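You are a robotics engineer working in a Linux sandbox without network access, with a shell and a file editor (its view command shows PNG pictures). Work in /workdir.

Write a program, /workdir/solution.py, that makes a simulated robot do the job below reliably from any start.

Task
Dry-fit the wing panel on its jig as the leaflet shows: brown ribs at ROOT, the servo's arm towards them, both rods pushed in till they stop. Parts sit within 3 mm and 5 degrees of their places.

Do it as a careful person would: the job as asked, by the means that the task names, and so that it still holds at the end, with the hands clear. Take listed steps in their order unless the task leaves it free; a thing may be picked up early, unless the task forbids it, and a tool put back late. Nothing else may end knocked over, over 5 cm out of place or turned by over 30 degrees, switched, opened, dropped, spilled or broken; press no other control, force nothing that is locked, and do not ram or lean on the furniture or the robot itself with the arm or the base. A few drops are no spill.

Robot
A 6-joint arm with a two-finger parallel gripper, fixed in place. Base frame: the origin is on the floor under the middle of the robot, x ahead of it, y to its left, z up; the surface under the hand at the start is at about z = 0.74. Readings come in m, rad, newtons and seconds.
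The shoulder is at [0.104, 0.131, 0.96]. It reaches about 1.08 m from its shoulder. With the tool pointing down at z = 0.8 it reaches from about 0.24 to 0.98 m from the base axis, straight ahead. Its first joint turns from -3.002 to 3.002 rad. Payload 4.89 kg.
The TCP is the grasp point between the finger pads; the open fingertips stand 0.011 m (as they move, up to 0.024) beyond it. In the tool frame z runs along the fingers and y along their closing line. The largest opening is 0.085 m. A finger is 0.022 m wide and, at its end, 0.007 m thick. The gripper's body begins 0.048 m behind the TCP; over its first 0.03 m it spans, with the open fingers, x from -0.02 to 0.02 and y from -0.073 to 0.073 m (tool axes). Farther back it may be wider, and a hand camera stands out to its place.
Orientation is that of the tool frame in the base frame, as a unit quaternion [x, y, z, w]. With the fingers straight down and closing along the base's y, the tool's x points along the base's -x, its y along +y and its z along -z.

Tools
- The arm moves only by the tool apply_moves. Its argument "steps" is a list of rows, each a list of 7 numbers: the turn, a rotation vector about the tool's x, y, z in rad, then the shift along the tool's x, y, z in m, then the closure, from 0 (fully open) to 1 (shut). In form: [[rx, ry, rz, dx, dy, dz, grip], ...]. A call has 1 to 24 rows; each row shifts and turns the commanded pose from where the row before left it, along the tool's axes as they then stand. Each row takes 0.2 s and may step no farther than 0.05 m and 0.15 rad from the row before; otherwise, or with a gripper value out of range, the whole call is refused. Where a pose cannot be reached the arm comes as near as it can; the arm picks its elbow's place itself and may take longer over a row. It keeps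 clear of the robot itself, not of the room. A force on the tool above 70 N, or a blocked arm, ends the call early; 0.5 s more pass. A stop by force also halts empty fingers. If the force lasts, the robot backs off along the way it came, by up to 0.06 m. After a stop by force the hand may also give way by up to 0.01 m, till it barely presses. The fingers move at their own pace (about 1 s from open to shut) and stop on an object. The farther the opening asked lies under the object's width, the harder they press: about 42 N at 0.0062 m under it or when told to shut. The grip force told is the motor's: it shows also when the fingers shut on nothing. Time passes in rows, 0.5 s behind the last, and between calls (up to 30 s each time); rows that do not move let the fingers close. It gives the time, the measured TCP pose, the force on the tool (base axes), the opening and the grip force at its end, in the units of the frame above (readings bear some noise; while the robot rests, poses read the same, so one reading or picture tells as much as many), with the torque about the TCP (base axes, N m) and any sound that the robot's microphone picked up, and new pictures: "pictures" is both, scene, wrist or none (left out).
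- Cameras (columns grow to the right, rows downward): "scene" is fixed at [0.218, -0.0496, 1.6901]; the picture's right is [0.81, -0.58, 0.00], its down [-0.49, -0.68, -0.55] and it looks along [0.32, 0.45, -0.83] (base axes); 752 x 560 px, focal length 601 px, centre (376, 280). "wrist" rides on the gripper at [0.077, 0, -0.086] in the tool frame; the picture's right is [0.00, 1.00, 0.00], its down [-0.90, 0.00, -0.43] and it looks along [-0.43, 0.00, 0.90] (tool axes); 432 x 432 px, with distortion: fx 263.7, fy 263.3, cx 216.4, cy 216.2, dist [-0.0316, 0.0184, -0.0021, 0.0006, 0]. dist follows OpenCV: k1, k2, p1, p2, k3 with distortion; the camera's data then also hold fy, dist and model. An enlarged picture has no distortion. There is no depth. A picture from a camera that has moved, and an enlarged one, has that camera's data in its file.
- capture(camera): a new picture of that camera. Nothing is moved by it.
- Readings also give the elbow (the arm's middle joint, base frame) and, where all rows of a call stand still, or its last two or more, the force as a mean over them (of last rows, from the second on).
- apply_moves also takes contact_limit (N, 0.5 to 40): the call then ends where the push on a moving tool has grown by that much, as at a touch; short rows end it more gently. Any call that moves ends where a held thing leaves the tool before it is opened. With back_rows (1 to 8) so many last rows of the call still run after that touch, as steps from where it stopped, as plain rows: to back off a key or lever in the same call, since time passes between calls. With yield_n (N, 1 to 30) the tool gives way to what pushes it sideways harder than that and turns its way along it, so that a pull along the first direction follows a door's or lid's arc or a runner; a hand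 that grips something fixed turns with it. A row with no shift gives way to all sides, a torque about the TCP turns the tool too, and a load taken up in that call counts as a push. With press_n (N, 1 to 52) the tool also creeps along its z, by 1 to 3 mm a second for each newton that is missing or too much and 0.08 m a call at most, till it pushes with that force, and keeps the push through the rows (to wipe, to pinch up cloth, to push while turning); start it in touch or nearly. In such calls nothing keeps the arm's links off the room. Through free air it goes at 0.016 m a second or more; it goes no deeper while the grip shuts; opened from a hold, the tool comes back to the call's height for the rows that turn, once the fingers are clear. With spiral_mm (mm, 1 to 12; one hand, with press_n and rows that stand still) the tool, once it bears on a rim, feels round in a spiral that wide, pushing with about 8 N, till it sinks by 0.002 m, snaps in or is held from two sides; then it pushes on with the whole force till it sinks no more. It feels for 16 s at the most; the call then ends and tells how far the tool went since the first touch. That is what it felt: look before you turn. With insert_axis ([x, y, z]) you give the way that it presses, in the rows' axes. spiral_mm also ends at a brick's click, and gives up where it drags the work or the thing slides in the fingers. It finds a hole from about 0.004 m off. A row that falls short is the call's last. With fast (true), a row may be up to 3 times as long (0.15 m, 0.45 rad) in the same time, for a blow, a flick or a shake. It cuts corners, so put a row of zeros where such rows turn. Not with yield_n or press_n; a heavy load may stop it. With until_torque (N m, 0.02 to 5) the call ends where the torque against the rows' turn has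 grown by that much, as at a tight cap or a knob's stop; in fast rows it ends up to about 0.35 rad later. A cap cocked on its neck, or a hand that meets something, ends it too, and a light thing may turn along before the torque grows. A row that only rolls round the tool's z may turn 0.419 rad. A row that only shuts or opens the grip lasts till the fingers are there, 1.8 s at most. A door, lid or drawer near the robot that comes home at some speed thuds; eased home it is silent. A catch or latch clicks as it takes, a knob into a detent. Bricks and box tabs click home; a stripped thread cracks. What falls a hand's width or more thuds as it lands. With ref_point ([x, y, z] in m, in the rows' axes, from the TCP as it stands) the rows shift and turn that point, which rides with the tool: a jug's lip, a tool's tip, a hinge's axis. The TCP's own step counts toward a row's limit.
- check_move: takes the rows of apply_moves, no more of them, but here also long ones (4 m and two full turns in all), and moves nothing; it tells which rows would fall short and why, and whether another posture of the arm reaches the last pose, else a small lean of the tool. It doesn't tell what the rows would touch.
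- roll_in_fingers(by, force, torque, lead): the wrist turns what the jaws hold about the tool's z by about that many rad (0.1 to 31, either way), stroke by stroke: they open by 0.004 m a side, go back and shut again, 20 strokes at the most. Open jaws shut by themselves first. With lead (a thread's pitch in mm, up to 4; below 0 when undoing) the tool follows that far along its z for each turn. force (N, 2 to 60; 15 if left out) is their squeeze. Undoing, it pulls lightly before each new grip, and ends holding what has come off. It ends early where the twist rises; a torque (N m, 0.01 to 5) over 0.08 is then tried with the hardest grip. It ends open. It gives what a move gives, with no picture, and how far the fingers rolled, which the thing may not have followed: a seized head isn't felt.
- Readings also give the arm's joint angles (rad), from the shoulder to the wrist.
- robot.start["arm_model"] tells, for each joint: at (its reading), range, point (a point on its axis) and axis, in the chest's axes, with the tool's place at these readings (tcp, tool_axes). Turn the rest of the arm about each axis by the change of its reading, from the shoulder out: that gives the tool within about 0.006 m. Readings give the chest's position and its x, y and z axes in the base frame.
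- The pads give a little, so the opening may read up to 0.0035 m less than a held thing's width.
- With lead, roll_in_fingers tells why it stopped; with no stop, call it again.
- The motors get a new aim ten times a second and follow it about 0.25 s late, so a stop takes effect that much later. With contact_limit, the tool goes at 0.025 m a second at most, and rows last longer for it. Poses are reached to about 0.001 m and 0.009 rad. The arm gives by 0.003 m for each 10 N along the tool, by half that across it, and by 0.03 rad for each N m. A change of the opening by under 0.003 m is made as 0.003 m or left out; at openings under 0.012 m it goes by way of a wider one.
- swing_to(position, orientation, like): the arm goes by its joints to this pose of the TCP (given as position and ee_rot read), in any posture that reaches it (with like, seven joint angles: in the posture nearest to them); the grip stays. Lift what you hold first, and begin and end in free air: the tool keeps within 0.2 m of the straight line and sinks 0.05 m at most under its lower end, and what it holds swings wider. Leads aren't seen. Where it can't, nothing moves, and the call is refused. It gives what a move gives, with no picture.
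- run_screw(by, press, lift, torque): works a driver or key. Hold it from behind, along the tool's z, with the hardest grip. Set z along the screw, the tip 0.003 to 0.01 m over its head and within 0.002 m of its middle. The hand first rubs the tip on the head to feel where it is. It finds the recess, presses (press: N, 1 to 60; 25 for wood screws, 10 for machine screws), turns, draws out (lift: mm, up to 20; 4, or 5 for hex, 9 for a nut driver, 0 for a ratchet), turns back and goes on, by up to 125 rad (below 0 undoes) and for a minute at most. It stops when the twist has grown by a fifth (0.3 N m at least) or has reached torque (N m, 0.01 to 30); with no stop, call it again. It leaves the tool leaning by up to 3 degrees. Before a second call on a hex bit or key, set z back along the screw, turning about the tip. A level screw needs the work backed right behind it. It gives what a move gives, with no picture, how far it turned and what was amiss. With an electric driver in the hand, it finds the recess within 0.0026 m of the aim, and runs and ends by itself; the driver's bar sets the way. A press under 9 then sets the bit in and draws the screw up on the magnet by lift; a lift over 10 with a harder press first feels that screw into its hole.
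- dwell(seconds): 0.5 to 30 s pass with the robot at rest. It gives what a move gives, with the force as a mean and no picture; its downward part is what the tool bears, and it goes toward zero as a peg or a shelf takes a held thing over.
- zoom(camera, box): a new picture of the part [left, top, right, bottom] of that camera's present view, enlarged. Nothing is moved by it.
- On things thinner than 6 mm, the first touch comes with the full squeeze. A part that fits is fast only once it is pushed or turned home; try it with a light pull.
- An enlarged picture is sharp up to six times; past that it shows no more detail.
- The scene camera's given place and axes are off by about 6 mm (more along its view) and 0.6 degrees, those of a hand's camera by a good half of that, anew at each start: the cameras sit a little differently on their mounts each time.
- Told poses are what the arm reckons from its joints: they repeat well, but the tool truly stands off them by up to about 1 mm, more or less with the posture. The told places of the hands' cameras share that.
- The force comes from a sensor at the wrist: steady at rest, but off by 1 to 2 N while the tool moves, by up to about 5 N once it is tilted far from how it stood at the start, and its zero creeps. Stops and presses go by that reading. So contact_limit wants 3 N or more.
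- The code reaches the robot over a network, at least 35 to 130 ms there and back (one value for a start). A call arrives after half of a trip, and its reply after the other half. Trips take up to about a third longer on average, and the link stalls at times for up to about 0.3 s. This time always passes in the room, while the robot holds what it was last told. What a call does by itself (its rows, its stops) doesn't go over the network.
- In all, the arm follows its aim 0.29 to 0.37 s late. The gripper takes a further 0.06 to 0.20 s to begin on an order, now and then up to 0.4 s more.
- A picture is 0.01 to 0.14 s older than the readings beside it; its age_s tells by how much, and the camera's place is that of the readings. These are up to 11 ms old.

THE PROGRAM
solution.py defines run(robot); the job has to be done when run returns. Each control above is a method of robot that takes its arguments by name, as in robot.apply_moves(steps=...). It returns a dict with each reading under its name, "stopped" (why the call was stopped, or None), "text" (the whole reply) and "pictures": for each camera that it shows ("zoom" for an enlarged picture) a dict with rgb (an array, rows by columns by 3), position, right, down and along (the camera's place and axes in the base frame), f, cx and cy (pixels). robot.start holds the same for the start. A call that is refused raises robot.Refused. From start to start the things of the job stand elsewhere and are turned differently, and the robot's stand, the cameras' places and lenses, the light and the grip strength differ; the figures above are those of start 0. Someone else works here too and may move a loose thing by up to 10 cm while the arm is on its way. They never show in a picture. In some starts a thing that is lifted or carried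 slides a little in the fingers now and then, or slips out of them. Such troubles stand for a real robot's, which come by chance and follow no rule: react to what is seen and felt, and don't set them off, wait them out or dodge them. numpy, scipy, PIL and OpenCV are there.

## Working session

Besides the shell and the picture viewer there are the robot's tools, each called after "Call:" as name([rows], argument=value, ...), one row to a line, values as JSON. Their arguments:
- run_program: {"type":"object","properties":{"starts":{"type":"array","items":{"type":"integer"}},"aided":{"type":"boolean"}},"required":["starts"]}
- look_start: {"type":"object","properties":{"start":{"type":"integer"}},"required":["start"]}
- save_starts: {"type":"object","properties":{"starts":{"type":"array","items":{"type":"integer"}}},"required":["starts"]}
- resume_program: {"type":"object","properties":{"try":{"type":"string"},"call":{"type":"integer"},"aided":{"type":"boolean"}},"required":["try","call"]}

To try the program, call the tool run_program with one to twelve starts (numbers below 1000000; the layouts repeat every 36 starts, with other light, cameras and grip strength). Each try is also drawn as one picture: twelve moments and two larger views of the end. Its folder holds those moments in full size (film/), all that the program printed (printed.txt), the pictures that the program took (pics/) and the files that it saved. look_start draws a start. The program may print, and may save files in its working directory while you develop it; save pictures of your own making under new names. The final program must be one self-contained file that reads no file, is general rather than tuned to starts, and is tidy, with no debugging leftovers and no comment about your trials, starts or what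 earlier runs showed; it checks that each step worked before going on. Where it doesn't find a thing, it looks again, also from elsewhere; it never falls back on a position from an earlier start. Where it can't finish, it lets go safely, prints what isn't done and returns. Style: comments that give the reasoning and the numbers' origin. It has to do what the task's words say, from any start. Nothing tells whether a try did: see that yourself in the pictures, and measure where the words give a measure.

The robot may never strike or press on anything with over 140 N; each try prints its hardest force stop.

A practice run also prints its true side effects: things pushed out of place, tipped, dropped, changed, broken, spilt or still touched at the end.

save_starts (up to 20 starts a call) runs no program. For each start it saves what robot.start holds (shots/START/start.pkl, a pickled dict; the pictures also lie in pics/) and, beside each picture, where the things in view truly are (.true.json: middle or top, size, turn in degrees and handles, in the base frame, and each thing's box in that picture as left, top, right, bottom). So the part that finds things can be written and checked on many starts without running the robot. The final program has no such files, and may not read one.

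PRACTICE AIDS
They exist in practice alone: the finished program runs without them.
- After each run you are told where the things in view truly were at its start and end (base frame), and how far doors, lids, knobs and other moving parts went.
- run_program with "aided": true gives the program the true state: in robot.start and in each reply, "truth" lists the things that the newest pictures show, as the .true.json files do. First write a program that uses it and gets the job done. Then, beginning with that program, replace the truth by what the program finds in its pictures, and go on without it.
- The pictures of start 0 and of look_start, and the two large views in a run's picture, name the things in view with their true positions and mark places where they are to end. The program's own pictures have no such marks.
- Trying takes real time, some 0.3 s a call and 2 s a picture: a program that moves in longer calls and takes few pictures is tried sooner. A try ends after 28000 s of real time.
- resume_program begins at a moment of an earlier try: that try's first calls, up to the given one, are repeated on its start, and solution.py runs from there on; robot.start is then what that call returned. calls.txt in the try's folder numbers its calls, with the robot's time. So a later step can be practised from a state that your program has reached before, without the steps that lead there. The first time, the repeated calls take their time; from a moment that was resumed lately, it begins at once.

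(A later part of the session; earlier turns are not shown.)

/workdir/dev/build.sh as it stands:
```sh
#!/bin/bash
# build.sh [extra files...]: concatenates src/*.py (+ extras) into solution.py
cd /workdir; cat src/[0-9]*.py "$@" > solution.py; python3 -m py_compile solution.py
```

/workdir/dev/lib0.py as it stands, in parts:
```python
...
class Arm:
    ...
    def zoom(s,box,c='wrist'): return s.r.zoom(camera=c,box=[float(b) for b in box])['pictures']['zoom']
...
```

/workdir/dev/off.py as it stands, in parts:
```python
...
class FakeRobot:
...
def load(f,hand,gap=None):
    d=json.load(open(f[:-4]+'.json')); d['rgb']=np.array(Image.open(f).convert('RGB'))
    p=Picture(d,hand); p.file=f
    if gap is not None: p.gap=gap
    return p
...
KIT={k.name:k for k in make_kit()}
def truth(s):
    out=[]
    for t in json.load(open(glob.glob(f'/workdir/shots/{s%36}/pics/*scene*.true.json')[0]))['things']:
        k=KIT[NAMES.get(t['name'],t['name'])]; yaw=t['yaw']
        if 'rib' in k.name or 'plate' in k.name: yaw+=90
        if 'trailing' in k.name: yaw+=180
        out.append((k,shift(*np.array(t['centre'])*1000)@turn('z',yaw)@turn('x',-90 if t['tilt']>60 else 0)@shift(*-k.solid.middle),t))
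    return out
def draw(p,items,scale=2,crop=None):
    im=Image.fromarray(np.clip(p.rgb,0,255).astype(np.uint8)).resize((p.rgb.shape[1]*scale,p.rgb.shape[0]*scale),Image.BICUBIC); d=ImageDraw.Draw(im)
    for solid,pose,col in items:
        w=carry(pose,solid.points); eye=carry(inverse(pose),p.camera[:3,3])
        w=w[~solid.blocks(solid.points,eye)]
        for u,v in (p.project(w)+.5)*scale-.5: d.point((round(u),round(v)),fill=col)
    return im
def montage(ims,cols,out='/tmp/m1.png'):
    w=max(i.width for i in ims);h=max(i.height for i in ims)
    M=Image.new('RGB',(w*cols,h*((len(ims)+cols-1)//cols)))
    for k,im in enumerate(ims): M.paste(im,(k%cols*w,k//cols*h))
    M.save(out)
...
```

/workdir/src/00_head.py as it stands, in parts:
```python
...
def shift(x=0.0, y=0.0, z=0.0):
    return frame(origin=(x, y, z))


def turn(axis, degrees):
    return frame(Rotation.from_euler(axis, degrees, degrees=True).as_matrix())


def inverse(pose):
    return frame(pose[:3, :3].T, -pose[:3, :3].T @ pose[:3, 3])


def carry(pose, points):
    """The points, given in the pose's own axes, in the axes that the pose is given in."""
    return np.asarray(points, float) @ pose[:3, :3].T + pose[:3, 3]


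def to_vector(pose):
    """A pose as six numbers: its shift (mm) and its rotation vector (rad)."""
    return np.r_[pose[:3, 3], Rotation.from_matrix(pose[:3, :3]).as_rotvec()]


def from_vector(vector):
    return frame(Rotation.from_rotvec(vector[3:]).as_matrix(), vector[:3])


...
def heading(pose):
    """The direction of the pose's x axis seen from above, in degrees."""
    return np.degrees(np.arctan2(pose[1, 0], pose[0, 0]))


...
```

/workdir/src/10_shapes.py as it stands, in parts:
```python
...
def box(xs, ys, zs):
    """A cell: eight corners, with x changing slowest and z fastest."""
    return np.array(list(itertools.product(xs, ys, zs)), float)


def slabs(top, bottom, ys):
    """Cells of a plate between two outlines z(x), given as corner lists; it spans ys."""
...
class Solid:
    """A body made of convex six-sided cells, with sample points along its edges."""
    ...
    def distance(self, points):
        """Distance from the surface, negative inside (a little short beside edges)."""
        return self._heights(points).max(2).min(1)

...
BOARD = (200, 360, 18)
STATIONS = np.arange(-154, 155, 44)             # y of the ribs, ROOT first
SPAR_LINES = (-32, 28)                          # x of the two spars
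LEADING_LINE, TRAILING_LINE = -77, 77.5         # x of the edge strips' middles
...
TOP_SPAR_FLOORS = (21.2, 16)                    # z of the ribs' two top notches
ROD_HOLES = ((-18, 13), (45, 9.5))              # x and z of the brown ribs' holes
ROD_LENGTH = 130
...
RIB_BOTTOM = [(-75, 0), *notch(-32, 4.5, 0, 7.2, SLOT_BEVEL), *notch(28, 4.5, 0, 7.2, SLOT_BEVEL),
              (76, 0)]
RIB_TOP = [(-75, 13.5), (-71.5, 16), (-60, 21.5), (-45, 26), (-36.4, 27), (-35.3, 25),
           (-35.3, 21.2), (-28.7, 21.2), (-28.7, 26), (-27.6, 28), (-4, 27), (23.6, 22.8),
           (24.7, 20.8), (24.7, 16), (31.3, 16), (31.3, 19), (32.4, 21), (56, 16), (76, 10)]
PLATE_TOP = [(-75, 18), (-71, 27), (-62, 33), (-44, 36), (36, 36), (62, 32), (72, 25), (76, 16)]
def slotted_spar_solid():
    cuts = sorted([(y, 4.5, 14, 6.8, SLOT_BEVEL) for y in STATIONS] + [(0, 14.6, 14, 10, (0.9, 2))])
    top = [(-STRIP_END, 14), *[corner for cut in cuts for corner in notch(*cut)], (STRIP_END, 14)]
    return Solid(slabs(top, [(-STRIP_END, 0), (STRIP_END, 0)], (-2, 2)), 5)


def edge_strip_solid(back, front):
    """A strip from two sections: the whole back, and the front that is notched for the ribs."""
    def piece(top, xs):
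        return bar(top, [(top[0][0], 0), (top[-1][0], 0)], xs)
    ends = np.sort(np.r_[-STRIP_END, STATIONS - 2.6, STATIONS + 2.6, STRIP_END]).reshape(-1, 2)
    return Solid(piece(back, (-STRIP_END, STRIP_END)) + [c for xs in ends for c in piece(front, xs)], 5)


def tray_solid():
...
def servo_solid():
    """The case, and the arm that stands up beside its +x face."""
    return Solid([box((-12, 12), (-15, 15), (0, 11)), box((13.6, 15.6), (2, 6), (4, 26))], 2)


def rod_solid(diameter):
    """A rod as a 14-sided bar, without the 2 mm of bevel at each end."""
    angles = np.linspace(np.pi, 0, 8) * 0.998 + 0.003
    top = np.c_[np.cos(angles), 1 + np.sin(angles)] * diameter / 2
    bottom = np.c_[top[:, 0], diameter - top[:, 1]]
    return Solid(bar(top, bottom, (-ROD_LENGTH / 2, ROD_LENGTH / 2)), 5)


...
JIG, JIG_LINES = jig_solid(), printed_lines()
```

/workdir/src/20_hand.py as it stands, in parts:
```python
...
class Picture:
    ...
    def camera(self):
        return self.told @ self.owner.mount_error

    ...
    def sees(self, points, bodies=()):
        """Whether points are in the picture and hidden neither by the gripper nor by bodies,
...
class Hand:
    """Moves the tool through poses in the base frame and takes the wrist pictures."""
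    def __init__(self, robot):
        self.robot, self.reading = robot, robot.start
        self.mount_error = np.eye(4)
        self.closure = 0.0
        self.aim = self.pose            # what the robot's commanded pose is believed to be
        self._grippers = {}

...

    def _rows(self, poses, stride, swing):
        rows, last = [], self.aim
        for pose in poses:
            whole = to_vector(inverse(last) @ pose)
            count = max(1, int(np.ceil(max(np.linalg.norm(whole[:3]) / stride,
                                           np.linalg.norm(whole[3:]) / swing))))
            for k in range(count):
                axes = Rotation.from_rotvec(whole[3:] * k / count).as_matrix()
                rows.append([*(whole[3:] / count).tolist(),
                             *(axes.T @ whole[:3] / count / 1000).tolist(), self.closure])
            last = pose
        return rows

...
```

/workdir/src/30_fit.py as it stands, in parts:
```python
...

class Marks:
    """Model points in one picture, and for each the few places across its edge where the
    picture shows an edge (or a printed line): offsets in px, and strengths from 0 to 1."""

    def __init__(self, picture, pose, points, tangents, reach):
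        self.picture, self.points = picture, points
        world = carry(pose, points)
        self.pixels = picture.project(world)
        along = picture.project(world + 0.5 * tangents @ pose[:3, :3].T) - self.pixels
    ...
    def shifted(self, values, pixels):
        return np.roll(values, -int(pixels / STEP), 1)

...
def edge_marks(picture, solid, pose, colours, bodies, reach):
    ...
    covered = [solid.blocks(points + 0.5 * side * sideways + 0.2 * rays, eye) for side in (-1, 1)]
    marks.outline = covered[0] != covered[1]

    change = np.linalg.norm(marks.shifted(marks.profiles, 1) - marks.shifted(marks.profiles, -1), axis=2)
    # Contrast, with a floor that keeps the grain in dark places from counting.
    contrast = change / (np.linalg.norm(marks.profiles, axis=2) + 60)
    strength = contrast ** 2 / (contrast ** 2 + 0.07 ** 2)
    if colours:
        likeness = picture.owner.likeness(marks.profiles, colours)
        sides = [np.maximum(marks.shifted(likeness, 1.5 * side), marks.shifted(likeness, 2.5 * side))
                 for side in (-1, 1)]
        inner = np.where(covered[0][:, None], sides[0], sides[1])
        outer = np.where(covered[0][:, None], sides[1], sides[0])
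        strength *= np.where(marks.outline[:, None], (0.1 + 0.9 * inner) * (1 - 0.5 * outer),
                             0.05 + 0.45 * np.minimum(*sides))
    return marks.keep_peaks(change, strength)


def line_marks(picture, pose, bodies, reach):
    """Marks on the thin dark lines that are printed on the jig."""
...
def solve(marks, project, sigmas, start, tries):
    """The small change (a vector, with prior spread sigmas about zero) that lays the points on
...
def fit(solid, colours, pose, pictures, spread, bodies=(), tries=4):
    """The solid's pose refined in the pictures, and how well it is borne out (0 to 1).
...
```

```bash
cd /workdir && cat > src/15_kinds.py <<'E'
# A colour is the logarithm of red over green, of blue over green, and of the brightness, each
# against the jig's white. A kind's colours are a path from its lit faces to its shaded ones.
WHITE = [(0, 0, 0.2), (0, 0, -0.4)]


class Kind:
    """A kind of part: its shape, its colours and its places on the jig."""

    def __init__(self, name, solid, colours, places, alike=(), rolls=(0,), label=None):
        self.name, self.solid, self.colours, self.places = name, solid, colours, places
        self.rolls = rolls          # turns about its length, in degrees, on which it can rest
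        self.label = label          # colours and size of a patch that is easier to spot
        middle = shift(*solid.middle * (0, 1, 1))
        # The turns that leave the part looking and fitting the same.
        self.alike = [np.eye(4)] + [middle @ way @ inverse(middle) for way in alike]


def make_kit():
    """The kinds of parts, in the order in which the leaflet fits them."""
    spanwise, end_for_end = turn("z", -90), [turn("z", 180)]
    any_side, three_sides = (0, 90, -90, 180), (0, 90, -90)
    rib = Solid(slabs(RIB_TOP, RIB_BOTTOM, (-2, 2)))
    plate = Solid(slabs(PLATE_TOP, RIB_BOTTOM, (-2, 2)))
    leading = edge_strip_solid([(-7, 6), (-5.5, 9.7), (-2, 12.7), (1.4, 14)], [(1.4, 14), (7, 16)])
    trailing = edge_strip_solid([(-6.5, 9), (0.9, 10.4)], [(0.9, 10.4), (6.5, 11.5)])
    top_spar = Solid([box((-156, 156), (-3, 3), (0, 6))], 5)
    kit = [
        Kind("slotted spar", slotted_spar_solid(),
             [(0.27, -0.41, -0.4), (0.25, -0.45, -1.2), (0.24, -0.2, -0.95)],
             [shift(x) @ spanwise for x in SPAR_LINES], end_for_end, (0, 90, 180)),
        Kind("leading edge strip", leading, [(0.1, -0.19, 0.05), (0.09, -0.28, -0.7)],
             [shift(LEADING_LINE) @ spanwise], rolls=any_side),
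        Kind("trailing edge strip", trailing, [(0.01, -0.01, 0.1), (0, -0.05, -0.6)],
             [shift(TRAILING_LINE) @ turn("z", 90)], rolls=any_side),
        Kind("servo tray", tray_solid(), [(-0.5, 0.5, -0.5), (-0.5, 0.45, -1.3)],
             [shift(-2, 0, 10)], end_for_end, (0, 180)),
        Kind("servo", servo_solid(), [(-0.03, 0, -1.3), (-0.03, 0, -2.2)],
             [shift(-2, 0, 13) @ spanwise], label=([(0.9, -0.05, -0.4), (1.2, -0.1, -1.1)], (19, 19))),
        Kind("brown rib", rib, [(0.26, -0.21, -0.9), (0.37, -0.43, -1.7)],
             [shift(0, y) for y in STATIONS[:2]], rolls=three_sides),
        Kind("pale rib", rib, [(0.21, -0.38, -0.35), (0.18, -0.42, -1.1)],
             [shift(0, y) for y in STATIONS[2:7]], rolls=three_sides),
        Kind("tip plate", plate, [(0.28, -0.8, -0.4), (0.33, -1.7, -0.9)],
             [shift(0, STATIONS[7])], rolls=three_sides),
        # A top spar ends 0.6 mm short of the tip plate.
        Kind("top spar", top_spar, [(0.49, -0.24, -0.4), (0.53, -0.3, -1.1)],
             [shift(x, -4.6, z) @ spanwise for x, z in zip(SPAR_LINES, TOP_SPAR_FLOORS)], end_for_end),
    ]
    # A rod stops on the first pale rib, which has no holes.
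    rod_middle = STATIONS[2] - 2 - ROD_LENGTH / 2
    rods = (("black rod", 8, [(-0.02, 0.04, -1.2), (-0.04, 0.03, -2)]),
            ("steel rod", 6, [(-0.01, 0.02, 0.2), (-0.06, -0.02, -0.7)]))
    for (name, diameter, colours), (x, z) in zip(rods, ROD_HOLES):
        kit.append(Kind(name, rod_solid(diameter), colours,
                        [shift(x, rod_middle, z - diameter / 2) @ spanwise], end_for_end))
    return kit


class Part:
    """A part as last seen; fitted says whether it sits in one of its places on the jig."""

    def __init__(self, kind, pose, score):
        self.kind, self.pose, self.score, self.fitted = kind, pose, score, False

    @property
    def middle(self):
        return carry(self.pose, self.kind.solid.middle)


E
python3 - <<'E'
s=open('/workdir/src/20_hand.py').read()
s=s.replace('''        self.mount_error = np.eye(4)
''','''        self.mount_error = np.eye(4)
        self.white = None               # the colour that this camera gives the jig
''').replace('''    def _rows(self''','''    def tint(self, rgb):
        """Colours in the terms of the kit's table. The 8 added levels calm the grain in shadows."""
        red, green, blue = np.moveaxis((rgb + 8) / (self.white + 8), -1, 0)
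        return np.log(np.stack([red / green, blue / green, (red + green + blue) / 3], -1))

    def _rows(self''')
open('/workdir/src/20_hand.py','w').write(s)
s=open('/workdir/src/30_fit.py').read()
s=s.replace('''class Marks:''','''def likeness(tints, colours):
    """How near tints lie to a path of colours, from 0 to 1. Light varies the brightness far more
    than the hue, and strong hues more than weak ones."""
    best = 0
    for start, end in zip(np.float32(colours), np.float32(colours)[1:]):
        leeway = np.float32((0.06, 0.08, 0.3)) + np.abs(start + end) * np.float32((0.07, 0.07, 0))
        way, off = (end - start) / leeway, (tints - start) / leeway
        off -= np.clip(off @ way / (way @ way), 0, 1)[..., None] * way
        best = np.maximum(best, 1 / (1 + ((off ** 2).sum(-1) / 3) ** 2))
    return best


class Marks:''').replace('''        likeness = picture.owner.likeness(marks.profiles, colours)
        sides = [np.maximum(marks.shifted(likeness, 1.5 * side), marks.shifted(likeness, 2.5 * side))''','''        alike = likeness(picture.owner.tint(marks.profiles), colours)
        sides = [np.maximum(marks.shifted(alike, 1.5 * side), marks.shifted(alike, 2.5 * side))''')
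open('/workdir/src/30_fit.py','w').write(s)
E
cat > src/40_search.py <<'E'
# ---------------------------------------------------------------------------------------------
# Finding things
# ---------------------------------------------------------------------------------------------

class Plan:
    """A view from above of the level z, between two corners, pieced together from pictures.
    Each spot is taken from the camera that stood most nearly over it."""

    def __init__(self, pictures, low, high, z, pitch):
        self.low, self.z, self.pitch = np.asarray(low, float), z, pitch
        x, y = np.meshgrid(*[np.arange(a, b, pitch) for a, b in zip(low, high)])
        points = np.dstack([x, y, np.full_like(x, z)])
        self.rgb, nearest = np.zeros(points.shape, np.float32), np.full(x.shape, np.inf)
        for picture in pictures:
            pixels = picture.project(points)
            away = np.linalg.norm(points - picture.camera[:3, 3], axis=2)
            better = ((pixels > -1) & (pixels < picture.limit + 3)).all(2) & (away < nearest)
            self.rgb[better], nearest[better] = picture.colours(pixels)[better], away[better]

    def bars(self, image, length, width, count):
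        """The best places (score, x, y, degrees) for a bar that is bright in the image and has
        darker ground on both sides and at both ends."""
        def blur(picture, along, across):
            return cv2.blur(picture, [2 * int(side / self.pitch / 2) + 1 for side in (along, across)])

        def beside(picture, distance, axis):
            return np.maximum(*[np.roll(picture, side * round(distance / self.pitch), axis)
                                for side in (-1, 1)])

        rim = 2 + width / 12
        found, size = [], np.array(image.shape[::-1])
        # Half a step of the angle moves the bar's ends by a third of its width.
        steps = int(np.clip(180 / np.degrees(4 / 3 * width / length), 24, 180))
        for degrees in np.arange(steps) * 180 / steps:
            warp = cv2.getRotationMatrix2D((0, 0), degrees, 1)
            corners = np.array([(0, 0), size * (1, 0), size * (0, 1), size]) @ warp[:, :2].T
            warp[:, 2] = 20 - corners.min(0)
            turned = cv2.warpAffine(image, warp, (np.ptp(corners, axis=0) + 40).astype(int))
            core = blur(turned, 4 * rim, 0.7 * width)
            ridge = core - beside(blur(turned, 4 * rim, rim), width / 2 + 1.5 * rim, 0)
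            ends = beside(blur(np.maximum(ridge, 0), 2 * rim, 0), length / 2 + 3 * rim, 1)
            score = blur(ridge, length, 0) - 0.3 * ends
            for _ in range(count):
                _, best, _, (column, row) = cv2.minMaxLoc(score)
                spot = cv2.invertAffineTransform(warp) @ (column, row, 1)
                found.append((best, *(self.low + self.pitch * spot), degrees))
                half = (np.array([0.6 * length, width / 2 + 4]) / self.pitch).astype(int)
                cv2.rectangle(score, (column, row) - half, (column, row) + half, -1, cv2.FILLED)
        kept = []
        for bar in sorted(found, reverse=True):
            offsets = [carry(inverse(shift(*other[1:3]) @ turn("z", other[3])), (*bar[1:3], 0))
                       for other in kept]
            if all(abs(along) > 0.6 * length or abs(across) > width / 2 + 5 + abs(along) / 10
                   for along, across, _ in offsets):
                kept.append(bar)
            if len(kept) == count:
                break
        return kept


def spot_jig(pictures, low, high, z, pitch):
    """The jig's rough pose, but for its two ends: a white oblong of the board's size. Or None."""
    plan = Plan(pictures, low, high, z, pitch)
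    palest = plan.rgb.min(2)
    white = np.clip(palest / (np.percentile(palest, 99) + 1) / 0.3 - 1.3, 0, 1).astype(np.float32)
    score, x, y, degrees = plan.bars(white, BOARD[1], BOARD[0], 1)[0]
    return shift(x, y, z) @ turn("z", degrees - 90) if score > 0.45 else None


def fit_jig(pose, pictures, spread, bodies=(), mount_spread=(1e-3, 1e-4)):
    """Refines the jig's pose by its printed lines and its pegs. Gives the pose, the camera's
    mounting error and the share of the lines found. Both spreads are (mm, degrees)."""
    sigmas = np.repeat([spread[0], np.radians(spread[1]), mount_spread[0], np.radians(mount_spread[1])], 3)
    hand = pictures[0].owner
    mount = hand.mount_error

    def project(marks, change):
        return marks.picture.project(carry(pose @ from_vector(change[:6]), marks.points),
                                     marks.picture.told @ mount @ from_vector(change[6:]))

    change, score = np.zeros(12), 0.0
    for reach, tries in ((np.clip(4 * spread[0], 3, 12), 6), (3, 0)):
        marks = [line_marks(p, pose @ from_vector(change[:6]), bodies, reach) for p in pictures]
        marks = [m for m in marks if m]
        if marks:
            change, score = solve(marks, project, sigmas, change, tries)
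            hand.mount_error = mount @ from_vector(change[6:])
    return pose @ from_vector(change[:6]), score


def resting_poses(kind, roll, x, y, degrees, level):
    """The poses in which a part with this roll would show as a bar at x, y, standing on level."""
    rolled = turn("x", roll) @ shift(*-kind.solid.middle)
    lift = shift(x, y, level - carry(rolled, kind.solid.extremes)[:, 2].min())
    ways = (0, 90, 180, 270) if kind.label else (0,) if kind.alike[1:] and roll % 180 == 0 else (0, 180)
    return [lift @ turn("z", degrees + way) @ rolled for way in ways]


def colour_share(kind, pose, pictures):
    """How much of the part's visible surface has the part's colours."""
    solid = kind.solid
    points = carry(pose, solid.middle + (solid.points - solid.middle) * (0.95, 0.4, 0.85))
    points = points[solid.distance(carry(inverse(pose), points)) < 0]
    shares = [likeness(p.owner.tint(p.colours(p.project(points[seen])[None])), kind.colours).ravel()
              for p in pictures for seen in [p.sees(points)] if seen.any()]
    return np.concatenate(shares).mean() if shares else 0.0


def search(wanted, pictures, plan, table, known):
    """Finds the wanted kinds (a list, with repeats) in the pictures, apart from known parts."""
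    tints = pictures[0].owner.tint(cv2.GaussianBlur(plan.rgb, (0, 0), 0.7)).astype(np.float32)
    bodies = [(part.kind.solid, part.pose) for part in known]
    found, taken = [], list(known)
    for lying in (False, True):
        guesses = []
        for kind in dict.fromkeys(wanted):
            missing = wanted.count(kind) - sum(part.kind is kind for part in found)
            rolls = kind.rolls[1:] if lying else kind.rolls[:1]
            colours, size = kind.label or (kind.colours, kind.solid.size[[0, 2 if lying else 1]])
            if not missing or not rolls:
                continue
            extra = sum(part.kind is kind for part in taken) + 2
            for strength, *bar in plan.bars(likeness(tints, colours).astype(np.float32), *size, missing + extra):
                near = [p for p in pictures if p.sees(np.array([(*bar[:2], plan.z)]))[0]]
                if strength < 0.1 or not near:
                    continue
                fits = [fit(kind.solid, kind.colours, pose, pictures, (4, 3, 8, 3, 2, 1.5 + 200 / size[0]))
                        for roll in rolls for pose in resting_poses(kind, roll, *bar, table + 9)]
                pose, score = max(fits, key=lambda pair: pair[1])
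                share = colour_share(kind, pose, pictures)
                guesses.append(Part(kind, pose, score))
                print(kind.name, lying, '%.2f' % strength, np.round(bar), ['%.2f' % f[1] for f in fits], '%.2f' % share, carry(pose, kind.solid.middle))
    return found


E
cat > dev/o_jig.py <<'E'
from off import *
for s in range(18):
    h=Hand(FakeRobot()); p=load(glob.glob(f'/workdir/shots/{s}/pics/*scene.png')[0],h)
    tp=[T for k,T,t in truth(s) if k.name=='tip plate'][0]; t0=time.time()
    J=spot_jig([p],(200,-900),(1100,900),758,4)
    print(s,None if J is None else (J[:2,3]-[tp[0,3]+6,tp[1,3]-292],heading(J)),'%.1f'%(time.time()-t0))
E
cat > dev/o_search.py <<'E'
from off import *
for s in map(int,sys.argv[1:]):
    h=Hand(FakeRobot()); pics=[load(f,h) for f in sorted(glob.glob(f'/workdir/runs/010_start{s}/pics/*zoom.png'))]
    tr=truth(s); tp=[T for k,T,t in tr if k.name=='tip plate'][0]
    J=shift(tp[0,3]+6,tp[1,3]-292,758)
    J,sc=fit(JIG,[],J,pics,(4,4,3,.5,.5,.7)); J,sc=fit_jig(J,pics,(1.5,.3),mount_spread=(1,.3)); print(to_vector(J),sc)
    h.white=np.array({0:[212,197.6,172],1:[181,172,152],8:[176,169,148],17:[162,158,143.5]}[s])
    t0=time.time(); plan=Plan(pics,J[:2,3]+(-290,-560),J[:2,3]+(400,480),756,1.25); print(time.time()-t0)
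    Image.fromarray(plan.rgb.astype(np.uint8)).save('/tmp/plan.png')
    search([k for k in KIT.values() for _ in k.places],pics,plan,740,[]); print(time.time()-t0)
E
dev/build.sh && cd dev && python3 o_jig.py; python3 o_search.py 17
```

```text
0 (array([17.5, -6. ]), np.float64(0.0)) 0.1
1 (array([ 7.5, 35. ]), np.float64(0.0)) 0.1
2 (array([13.5, 13. ]), np.float64(0.0)) 0.1
3 (array([-14.5, -13. ]), np.float64(0.0)) 0.1
4 (array([13.5, -3. ]), np.float64(0.0)) 0.1
5 (array([17.5, -3. ]), np.float64(0.0)) 0.1
6 (array([9.5, 1. ]), np.float64(0.0)) 0.1
7 (array([17.5,  2. ]), np.float64(0.0)) 0.1
8 (array([29.5, -2. ]), np.float64(0.0)) 0.1
9 (array([9.5, 4. ]), np.float64(0.0)) 0.1
10 (array([9.5, 0. ]), np.float64(0.0)) 0.1
11 (array([1.5, 5. ]), np.float64(0.0)) 0.1
12 (array([33.5, 33. ]), np.float64(0.0)) 0.1
13 (array([21.5, -3. ]), np.float64(0.0)) 0.2
14 (array([19.5, 20. ]), np.float64(0.0)) 0.1
15 (array([ 25.5, -12. ]), np.float64(0.0)) 0.1
16 (array([17.5,  5. ]), np.float64(0.0)) 0.1
17 (array([17.5, 14. ]), np.float64(0.0)) 0.1
[573.49 329.29 757.59  -0.    -0.     0.  ] 0.7200092352059666
0.8684709072113037
slotted spar False 0.85 [645.  66.   0.] ['0.45'] 0.96 [642.79  66.34 758.44]
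slotted spar False 0.43 [485. 651.   0.] ['0.21'] 0.42 [484.31 649.72 753.19]
slotted spar False 0.41 [612. 679.   0.] ['0.14'] 0.43 [612.93 679.32 756.23]
slotted spar False 0.34 [651. 591.   0.] ['0.13'] 0.38 [650.79 590.31 754.71]
leading edge strip False 0.93 [645.  34.   0.] ['0.40', '0.31'] 0.99 [642.84  35.44 760.01]
leading edge strip False 0.31 [645.   6.   0.] ['0.12', '0.19'] 0.33 [642.94   5.33 756.91]
leading edge strip False 0.23 [645.  66.   0.] ['0.10', '0.10'] 0.08 [643.7   71.34 759.04]
trailing edge strip False 0.93 [645.   6.   0.] ['0.32', '0.52'] 0.99 [642.94   4.49 758.18]
trailing edge strip False 0.33 [ 742. -223.    0.] ['0.08', '0.09'] 0.31 [ 740.14 -222.77  757.39]
servo tray False 0.88 [737. 401.   0.] ['0.42'] 0.99 [738.47 399.59 756.79]
servo tray False 0.33 [777. 396. 165.] ['0.08'] 0.48 [776.76 395.91 751.95]
servo tray False 0.32 [698. 404. 165.] ['0.10'] 0.47 [701.81 403.54 759.45]
servo False 0.41 [700. 501.  90.] ['0.25', '0.20', '0.19', '0.17'] 0.18 [699.58 502.41 751.92]
servo False 0.11 [702. 489. 112.] ['0.08', '0.10', '0.10', '0.07'] 0.25 [699.25 494.18 750.95]
servo False 0.11 [701. 513.  60.] ['0.08', '0.14', '0.06', '0.07'] 0.28 [700.42 508.04 756.47]
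brown rib False 0.83 [567. 709.   0.] ['0.47', '0.26'] 0.90 [567.51 708.05 761.52]
brown rib False 0.80 [567. 591.   0.] ['0.40', '0.31'] 0.86 [567.25 591.63 760.72]
brown rib False 0.79 [567. 651.   0.] ['0.50', '0.47'] 0.70 [567.71 649.76 760.76]
brown rib False 0.74 [567. 679.   0.] ['0.42', '0.26'] 0.68 [567.52 678.99 761.84]
pale rib False 0.92 [567. 651.   0.] ['0.61', '0.54'] 0.94 [567.79 649.76 760.75]
pale rib False 0.90 [567. 679.   0.] ['0.50', '0.31'] 0.91 [567.55 679.   761.78]
pale rib False 0.74 [567. 766.   0.] ['0.57', '0.39'] 0.98 [567.39 766.19 762.08]
pale rib False 0.58 [557. 561.   0.] ['0.27', '0.27'] 0.72 [554.84 562.97 764.48]
pale rib False 0.57 [567. 738.   0.] ['0.46', '0.28'] 0.83 [567.3  737.1  762.07]
pale rib False 0.44 [703.  67.   0.] ['0.27', '0.27'] 0.54 [701.79  66.9  764.25]
pale rib False 0.41 [567. 617.   0.] ['0.27', '0.24'] 0.29 [567.64 619.48 766.06]
tip plate False 0.91 [567. 619.   0.] ['0.58', '0.59'] 0.93 [565.7  619.24 760.39]
tip plate False 0.26 [567. 764.   0.] ['0.15', '0.15'] 0.24 [568.92 765.56 757.24]
tip plate False 0.26 [662. 616. 176.] ['0.26', '0.27'] 0.43 [659.75 620.42 768.13]
top spar False 0.97 [643. -27.   0.] ['0.73'] 0.99 [643.05 -26.31 755.3 ]
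top spar False 0.95 [643. -57.   0.] ['0.77'] 0.98 [643.09 -57.47 755.05]
top spar False 0.27 [831. -22.   3.] ['0.36'] 0.65 [828.56 -25.86 755.85]
top spar False 0.26 [838. -52.   3.] ['0.38'] 0.60 [835.61 -57.02 755.58]
black rod False 0.20 [552. 548.   0.] ['0.23'] 0.79 [561.31 553.93 761.53]
steel rod False 0.70 [754. 225.  88.] ['0.33'] 0.95 [751.64 223.97 759.85]
steel rod False 0.33 [818. 220.  92.] ['0.19'] 0.53 [818.45 211.1  755.86]
steel rod False 0.28 [ 784. -226.    4.] ['0.10'] 0.46 [ 787.5  -223.4   745.94]
slotted spar True 0.90 [618. 135.   3.] ['0.38', '0.62', '0.47'] 0.94 [618.44 136.55 742.67]
slotted spar True 0.49 [645.  66.   0.] ['0.26', '0.25', '0.53'] 0.92 [644.29  66.71 760.82]
slotted spar True 0.35 [613. 561.   0.] ['0.04', '0.06', '0.12'] 0.37 [614.2  562.8  755.93]
slotted spar True 0.30 [533. 763.   3.] ['0.05', '0.07', '0.17'] 0.44 [534.32 764.85 748.34]
leading edge strip True 0.93 [645.  34.   0.] ['0.31', '0.41', '0.28', '0.44', '0.35', '0.35'] 0.93 [641.85  34.06 757.89]
leading edge strip True 0.31 [645.   6.   0.] ['0.12', '0.14', '0.14', '0.13', '0.18', '0.15'] 0.34 [643.12   4.74 755.22]
leading edge strip True 0.19 [407.  19.   8.] ['0.04', '0.04', '0.04', '0.06', '0.04', '0.06'] 0.24 [410.73  24.86 756.94]
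trailing edge strip True 0.87 [645.   6.   0.] ['0.36', '0.37', '0.32', '0.41', '0.51', '0.35'] 0.99 [642.99   4.36 757.62]
trailing edge strip True 0.28 [ 749. -229.    3.] ['0.08', '0.07', '0.11', '0.10', '0.07', '0.08'] 0.30 [ 752.82 -226.48  753.65]
brown rib True 0.35 [567. 558.   0.] ['0.08', '0.06', '0.06', '0.09'] 0.24 [556.98 550.12 750.41]
brown rib True 0.31 [608. 136.   0.] ['0.14', '0.18', '0.16', '0.15'] 0.29 [605.79 142.74 742.95]
brown rib True 0.30 [567. 708.   0.] ['0.15', '0.10', '0.09', '0.11'] 0.40 [566.63 698.38 757.03]
brown rib True 0.29 [567. 591.   0.] ['0.20', '0.11', '0.09', '0.18'] 0.18 [565.97 602.07 752.43]
pale rib True 0.51 [532. 131.   8.] ['0.17', '0.26', '0.21', '0.12'] 0.52 [535.12 138.41 742.71]
pale rib True 0.50 [702. 142.   0.] ['0.15', '0.29', '0.29', '0.16'] 0.45 [700.93 148.57 742.98]
pale rib True 0.40 [567. 768.   0.] ['0.19', '0.21', '0.10', '0.10'] 0.42 [567.87 774.68 752.21]
pale rib True 0.35 [567. 561.   0.] ['0.07', '0.10', '0.11', '0.05'] 0.26 [568.58 569.49 749.45]
pale rib True 0.29 [567. 677.   0.] ['0.16', '0.10', '0.08', '0.17'] 0.41 [566.72 668.24 756.88]
pale rib True 0.27 [715.  36.   0.] ['0.10', '0.11', '0.12', '0.09'] 0.26 [717.12  41.43 751.28]
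pale rib True 0.27 [566. 737.   0.] ['0.11', '0.12', '0.09', '0.10'] 0.34 [570.59 743.54 750.34]
tip plate True 0.20 [705. 141. 172.] ['0.03', '0.04', '0.04', '0.04'] 0.14 [701.99 142.85 750.84]
tip plate True 0.18 [567. 609.   0.] ['0.27', '0.15', '0.14', '0.27'] 0.38 [564.36 602.96 750.42]
tip plate True 0.17 [ 535. -189.   38.] ['0.04', '0.03', '0.05', '0.04'] 0.21 [ 525.55 -189.25  750.86]
25.989858627319336
```

```bash
cd /workdir/dev && cat > o_ov.py <<'E'
from off import *
s=17
h=Hand(FakeRobot()); pics=[load(f,h) for f in sorted(glob.glob(f'/workdir/runs/010_start{s}/pics/*zoom.png'))]
tr=truth(s); tp=[T for k,T,t in tr if k.name=='tip plate'][0]
J=shift(tp[0,3]+6,tp[1,3]-292,758)
J,sc=fit(JIG,[],J,pics,(4,4,3,.5,.5,.7)); J,sc=fit_jig(J,pics,(1.5,.3),mount_spread=(1,.3))
h.white=np.array([162,158,143.5])
items=[]
for k,T,t in tr:
    T2,sc=fit(k.solid,k.colours,T,pics,(1.5,1.5,1.5,2,1,1)); print(k.name,'%.2f'%sc,to_vector(inverse(T)@T2)*[1,1,1,57,57,57]); items.append((k.solid,T2,(0,255,255)))
ims=[draw(pics[6],items,4).crop((900,500,1728,1728)),draw(pics[12],items,4).crop((1100,0,1728,1400)),draw(pics[13],items,4).crop((0,0,600,1400))]
montage(ims,3)
E
python3 o_ov.py
```

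```text
tip plate 0.43 [-1.51 -1.11  0.11  0.62  0.16  0.02]
pale rib 0.56 [-1.32 -0.72 -0.24  0.54 -0.14  0.03]
pale rib 0.46 [-1.59 -0.94 -0.01 -0.13 -0.11  0.08]
pale rib 0.50 [-1.41 -1.07 -0.2  -0.29 -0.04  0.09]
pale rib 0.61 [-1.02 -1.3  -1.05 -0.27 -0.48  0.06]
pale rib 0.38 [-1.45 -1.02  1.3  -0.32 -0.07  0.03]
brown rib 0.47 [-1.46 -0.87 -0.46  0.31 -0.03  0.05]
brown rib 0.39 [-1.58 -1.26 -0.45 -0.05 -0.02  0.09]
slotted spar 0.62 [-1.51 -0.25 -0.35  0.24 -0.51 -0.01]
slotted spar 0.44 [-1.07 -0.61 -0.24  0.09 -0.04  0.1 ]
leading edge strip 0.40 [-1.1  -0.54  0.1  -0.06 -0.01  0.09]
trailing edge strip 0.52 [ 1.04  0.5   0.16 -0.02 -0.    0.09]
top spar 0.72 [-0.92 -0.17  0.28  2.58  0.12  0.09]
top spar 0.77 [-0.91 -0.48  0.06 -0.24  0.04  0.08]
black rod 0.28 [ 0.36 -1.64  1.7  -0.44 -0.7  -0.03]
steel rod 0.32 [ 0.37  1.53 -0.77  0.27  0.65  0.21]
```

View /tmp/m1.png

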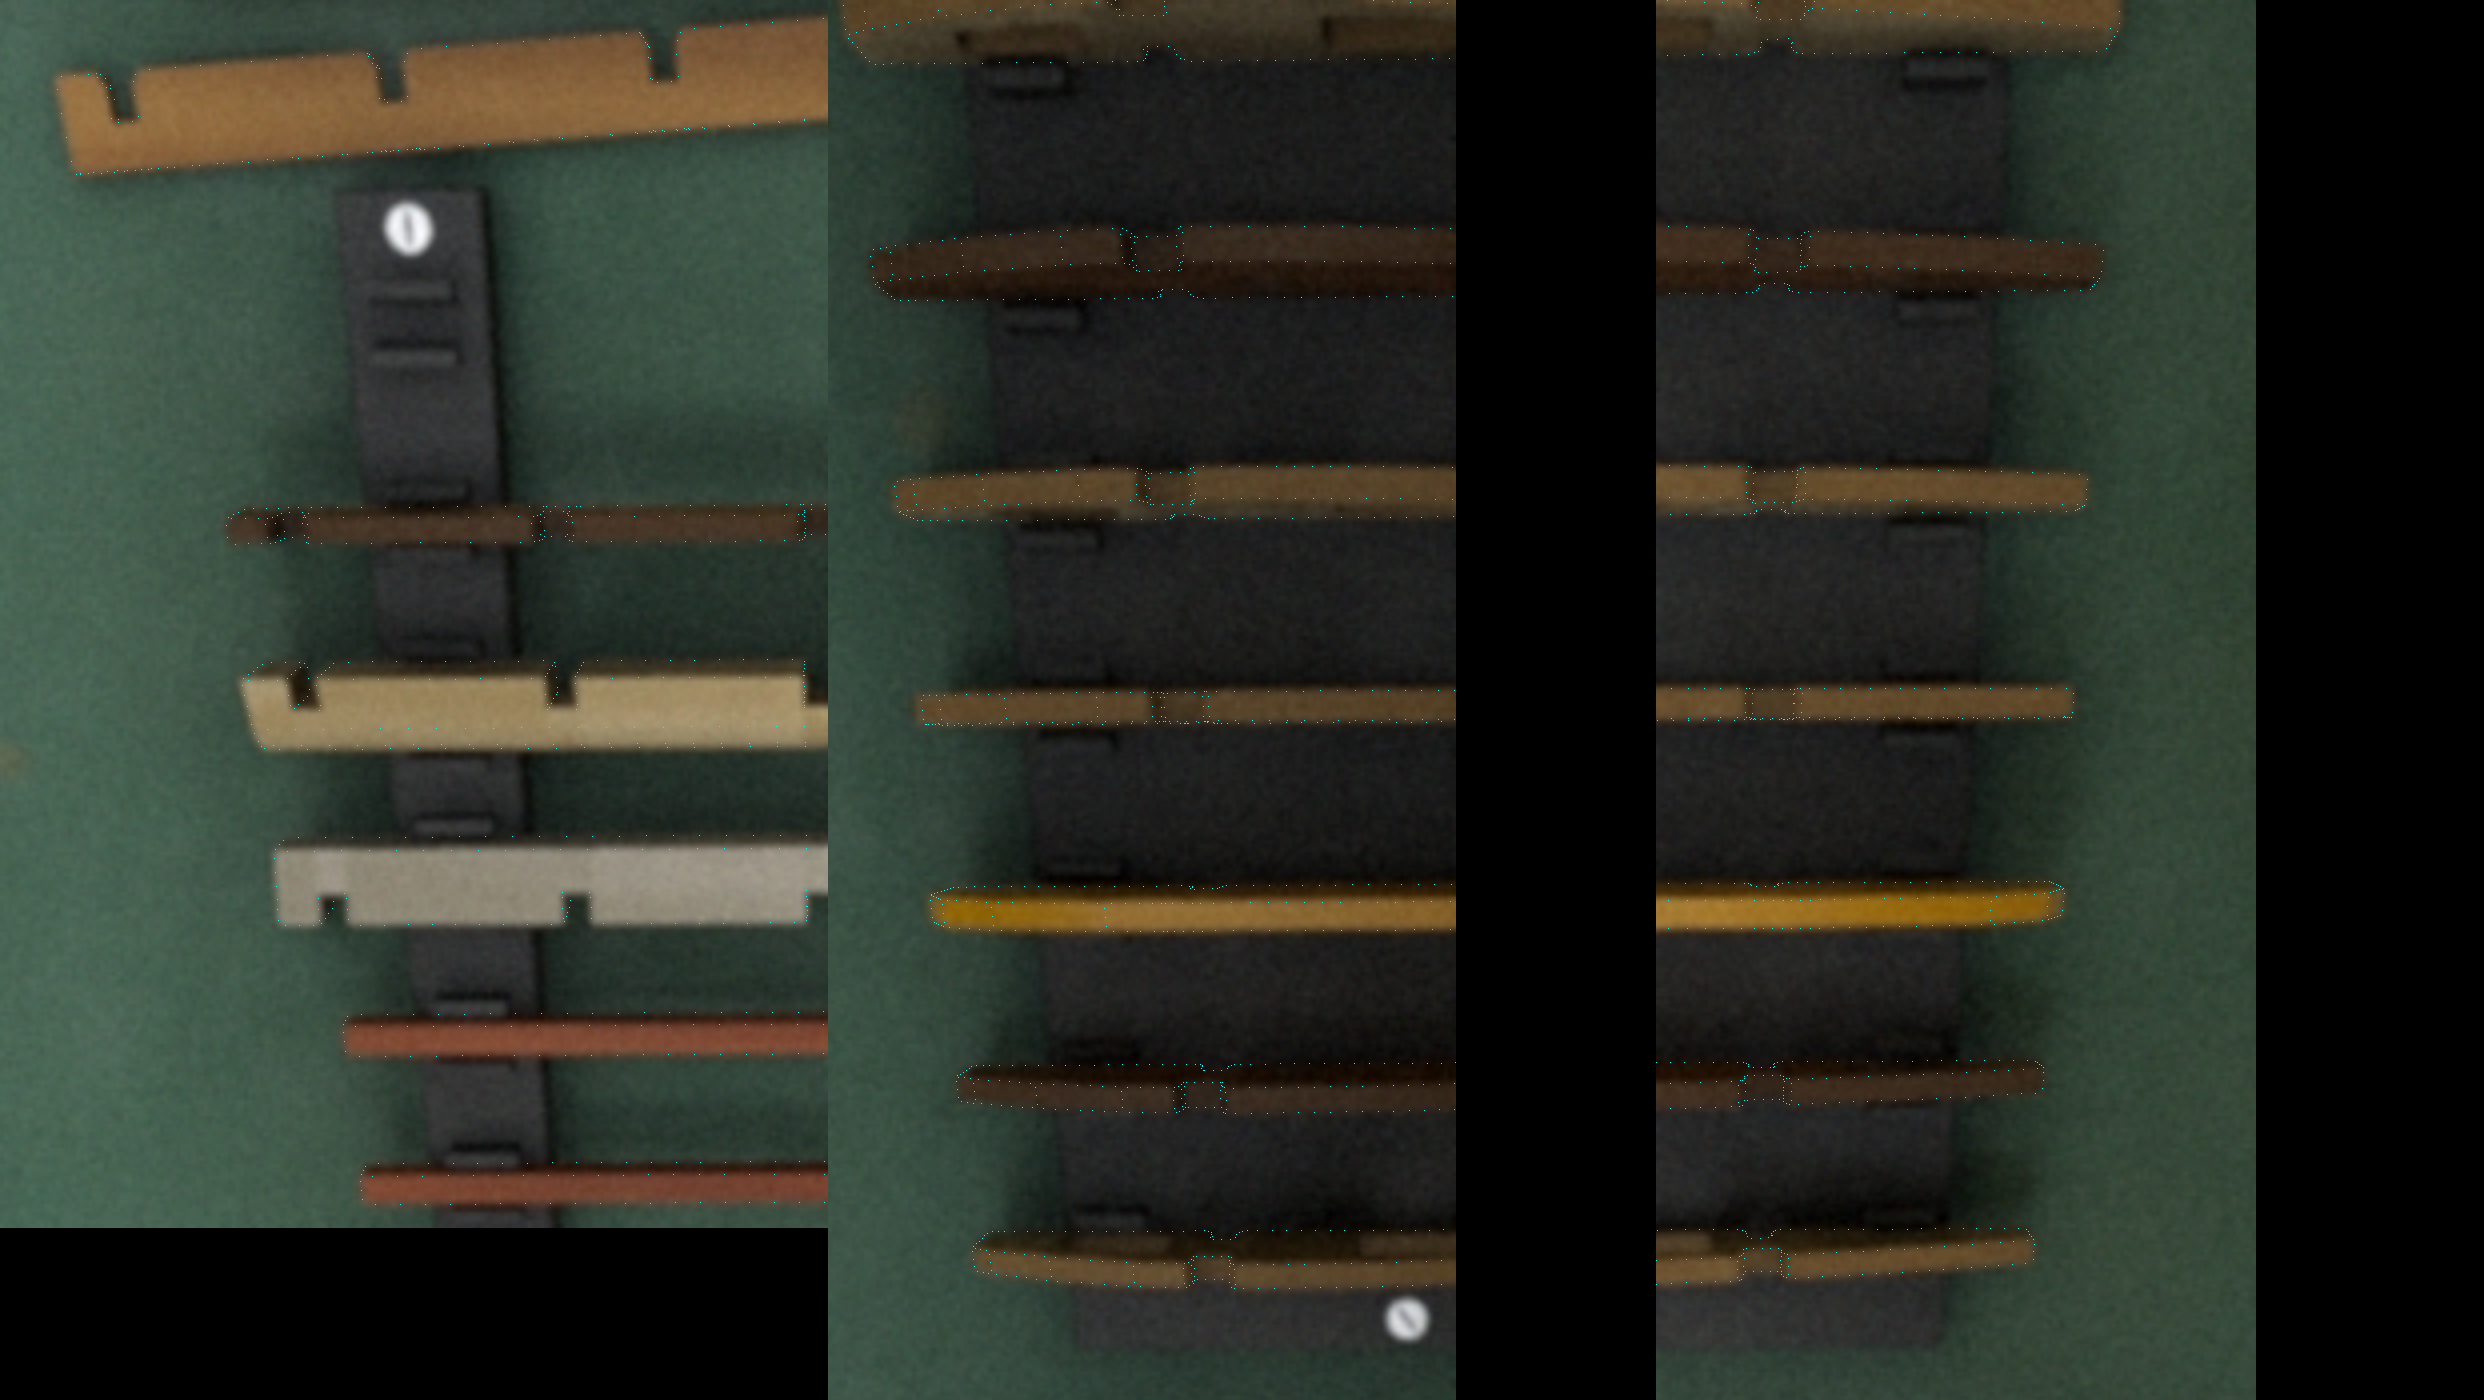

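```bash
cd /workdir/dev && cat > o_rod.py <<'E'
from off import *
ims=[]
for s in (0,1,8,17):
    h=Hand(FakeRobot()); pics=[load(f,h) for f in sorted(glob.glob(f'/workdir/runs/010_start{s}/pics/*zoom.png'))]
    tr=truth(s); tp=[T for k,T,t in tr if k.name=='tip plate'][0]
    J=shift(tp[0,3]+6,tp[1,3]-292,758)
    h.white=np.array({0:[212,197.6,172],1:[181,172,152],8:[176,169,148],17:[162,158,143.5]}[s])
    plan=Plan(pics,J[:2,3]+(100,-200),J[:2,3]+(220,0),756,1.25)
    L=likeness(h.tint(cv2.GaussianBlur(plan.rgb,(0,0),.7)),KIT['black rod'].colours)
    ims+=[Image.fromarray(np.clip(plan.rgb*1.8,0,255).astype(np.uint8)).resize((288,480),Image.BICUBIC),Image.fromarray((L*255).astype(np.uint8)).resize((288,480))]
montage(ims,4)
E
python3 o_rod.py
```

```text
(no output)
```

View /tmp/m1.png

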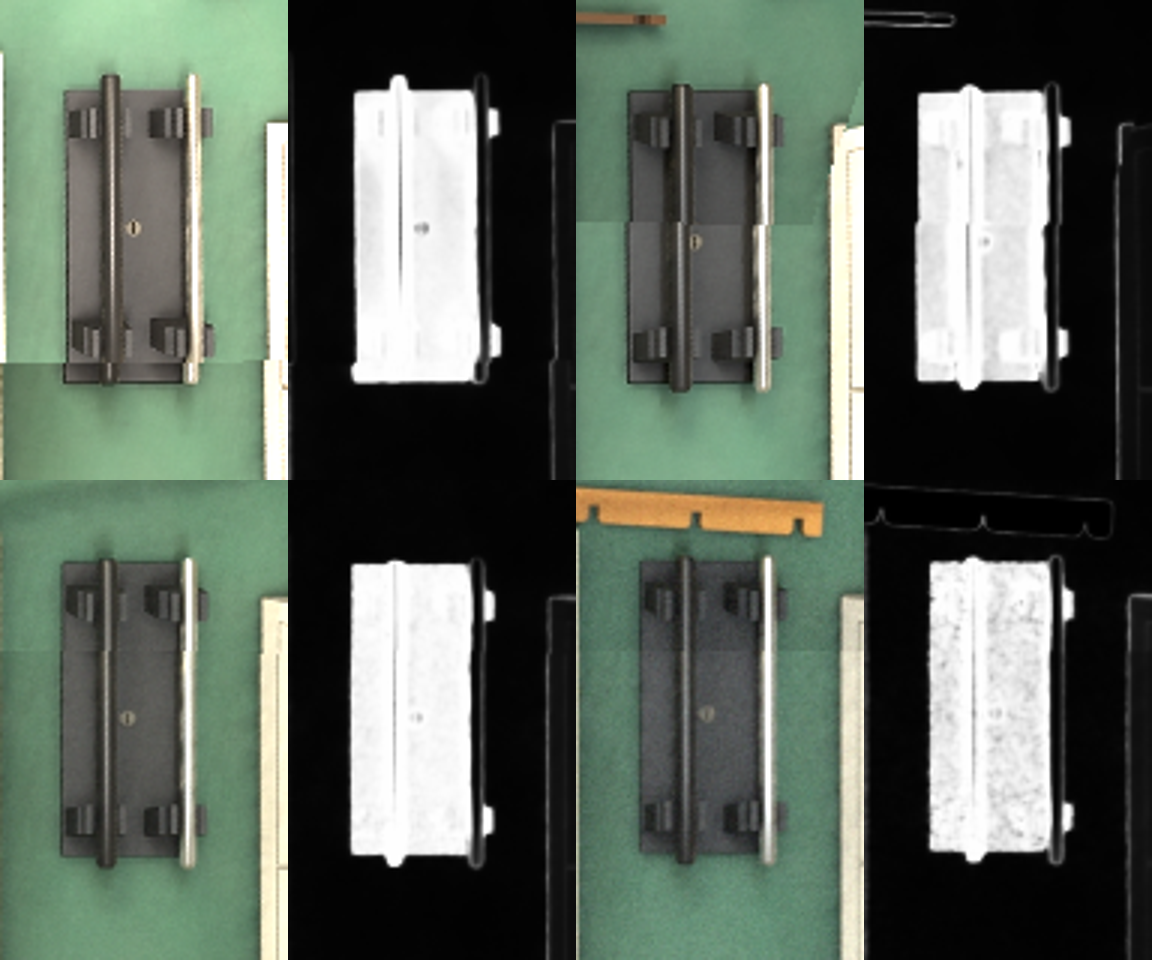

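```bash
cd /workdir/dev && cat >> o_rod.py <<'E'
    
for s in (0,1,8,17):
    h=Hand(FakeRobot()); pics=[load(f,h) for f in sorted(glob.glob(f'/workdir/runs/010_start{s}/pics/*zoom.png'))]
    tr=truth(s); tp=[T for k,T,t in tr if k.name=='tip plate'][0]
    J=shift(tp[0,3]+6,tp[1,3]-292,758)
    h.white=np.array({0:[212,197.6,172],1:[181,172,152],8:[176,169,148],17:[162,158,143.5]}[s])
    plan=Plan(pics,J[:2,3]+(132,-135),J[:2,3]+(162,-108),756,1.25)
    print(h.tint(plan.rgb.mean(0)).T)
E
python3 o_rod.py
```

```text
[[-0.03 -0.02 -0.02 -0.03 -0.03 -0.03 -0.03 -0.02 -0.04 -0.02 -0.   -0.02  0.   -0.    0.01 -0.02 -0.03 -0.03 -0.03 -0.02 -0.02 -0.02 -0.02 -0.03]
 [ 0.09  0.09  0.09  0.09  0.09  0.09  0.09  0.07  0.02  0.04  0.04  0.08  0.06  0.04  0.01  0.08  0.1   0.09  0.09  0.08  0.09  0.09  0.08  0.08]
 [-0.95 -0.96 -0.97 -0.99 -1.01 -1.05 -1.12 -1.33 -1.55 -1.56 -1.41 -0.51 -1.12 -1.44 -1.46 -1.04 -1.06 -1.05 -1.04 -1.04 -1.04 -1.03 -1.02 -1.01]]
[[-0.05 -0.05 -0.05 -0.04 -0.01 -0.01 -0.03 -0.02 -0.02 -0.03 -0.05 -0.03 -0.01 -0.02 -0.06 -0.06 -0.05 -0.05 -0.05 -0.05 -0.05 -0.05 -0.05 -0.05]
 [ 0.1   0.11  0.1   0.08  0.03 -0.02 -0.01  0.02  0.04  0.09  0.11  0.07  0.03  0.05  0.11  0.12  0.12  0.11  0.11  0.11  0.11  0.11  0.11  0.11]
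 [-1.24 -1.26 -1.32 -1.54 -1.82 -1.98 -1.71 -1.77 -1.59 -1.13 -0.74 -1.53 -1.64 -1.27 -1.33 -1.31 -1.3  -1.28 -1.25 -1.23 -1.21 -1.2  -1.19 -1.2 ]]
[[-0.03 -0.04 -0.04 -0.04 -0.04 -0.04 -0.05 -0.03 -0.02 -0.02 -0.02 -0.02 -0.01 -0.03 -0.05 -0.05 -0.05 -0.04 -0.04 -0.04 -0.04 -0.04 -0.04 -0.04]
 [ 0.09  0.08  0.09  0.09  0.09  0.08  0.04  0.02  0.02  0.06  0.07  0.04  0.02  0.06  0.1   0.1   0.09  0.09  0.09  0.09  0.09  0.09  0.09  0.09]
 [-1.08 -1.1  -1.13 -1.16 -1.21 -1.32 -1.5  -1.62 -1.38 -0.81 -0.78 -1.44 -1.51 -1.19 -1.19 -1.2  -1.18 -1.17 -1.17 -1.15 -1.14 -1.13 -1.11 -1.09]]
[[-0.06 -0.05 -0.05 -0.04 -0.05 -0.05 -0.06 -0.04 -0.03 -0.02 -0.03 -0.03 -0.03 -0.04 -0.04 -0.05 -0.05 -0.05 -0.05 -0.05 -0.05 -0.05 -0.04 -0.05]
 [ 0.1   0.11  0.11  0.11  0.11  0.1   0.08  0.05  0.01  0.03  0.07  0.08  0.06  0.02  0.07  0.11  0.12  0.11  0.11  0.1   0.11  0.1   0.1   0.1 ]
 [-1.06 -1.07 -1.1  -1.1  -1.15 -1.2  -1.33 -1.5  -1.66 -1.37 -0.82 -0.77 -1.36 -1.51 -1.25 -1.16 -1.17 -1.15 -1.16 -1.16 -1.15 -1.14 -1.11 -1.11]]
```

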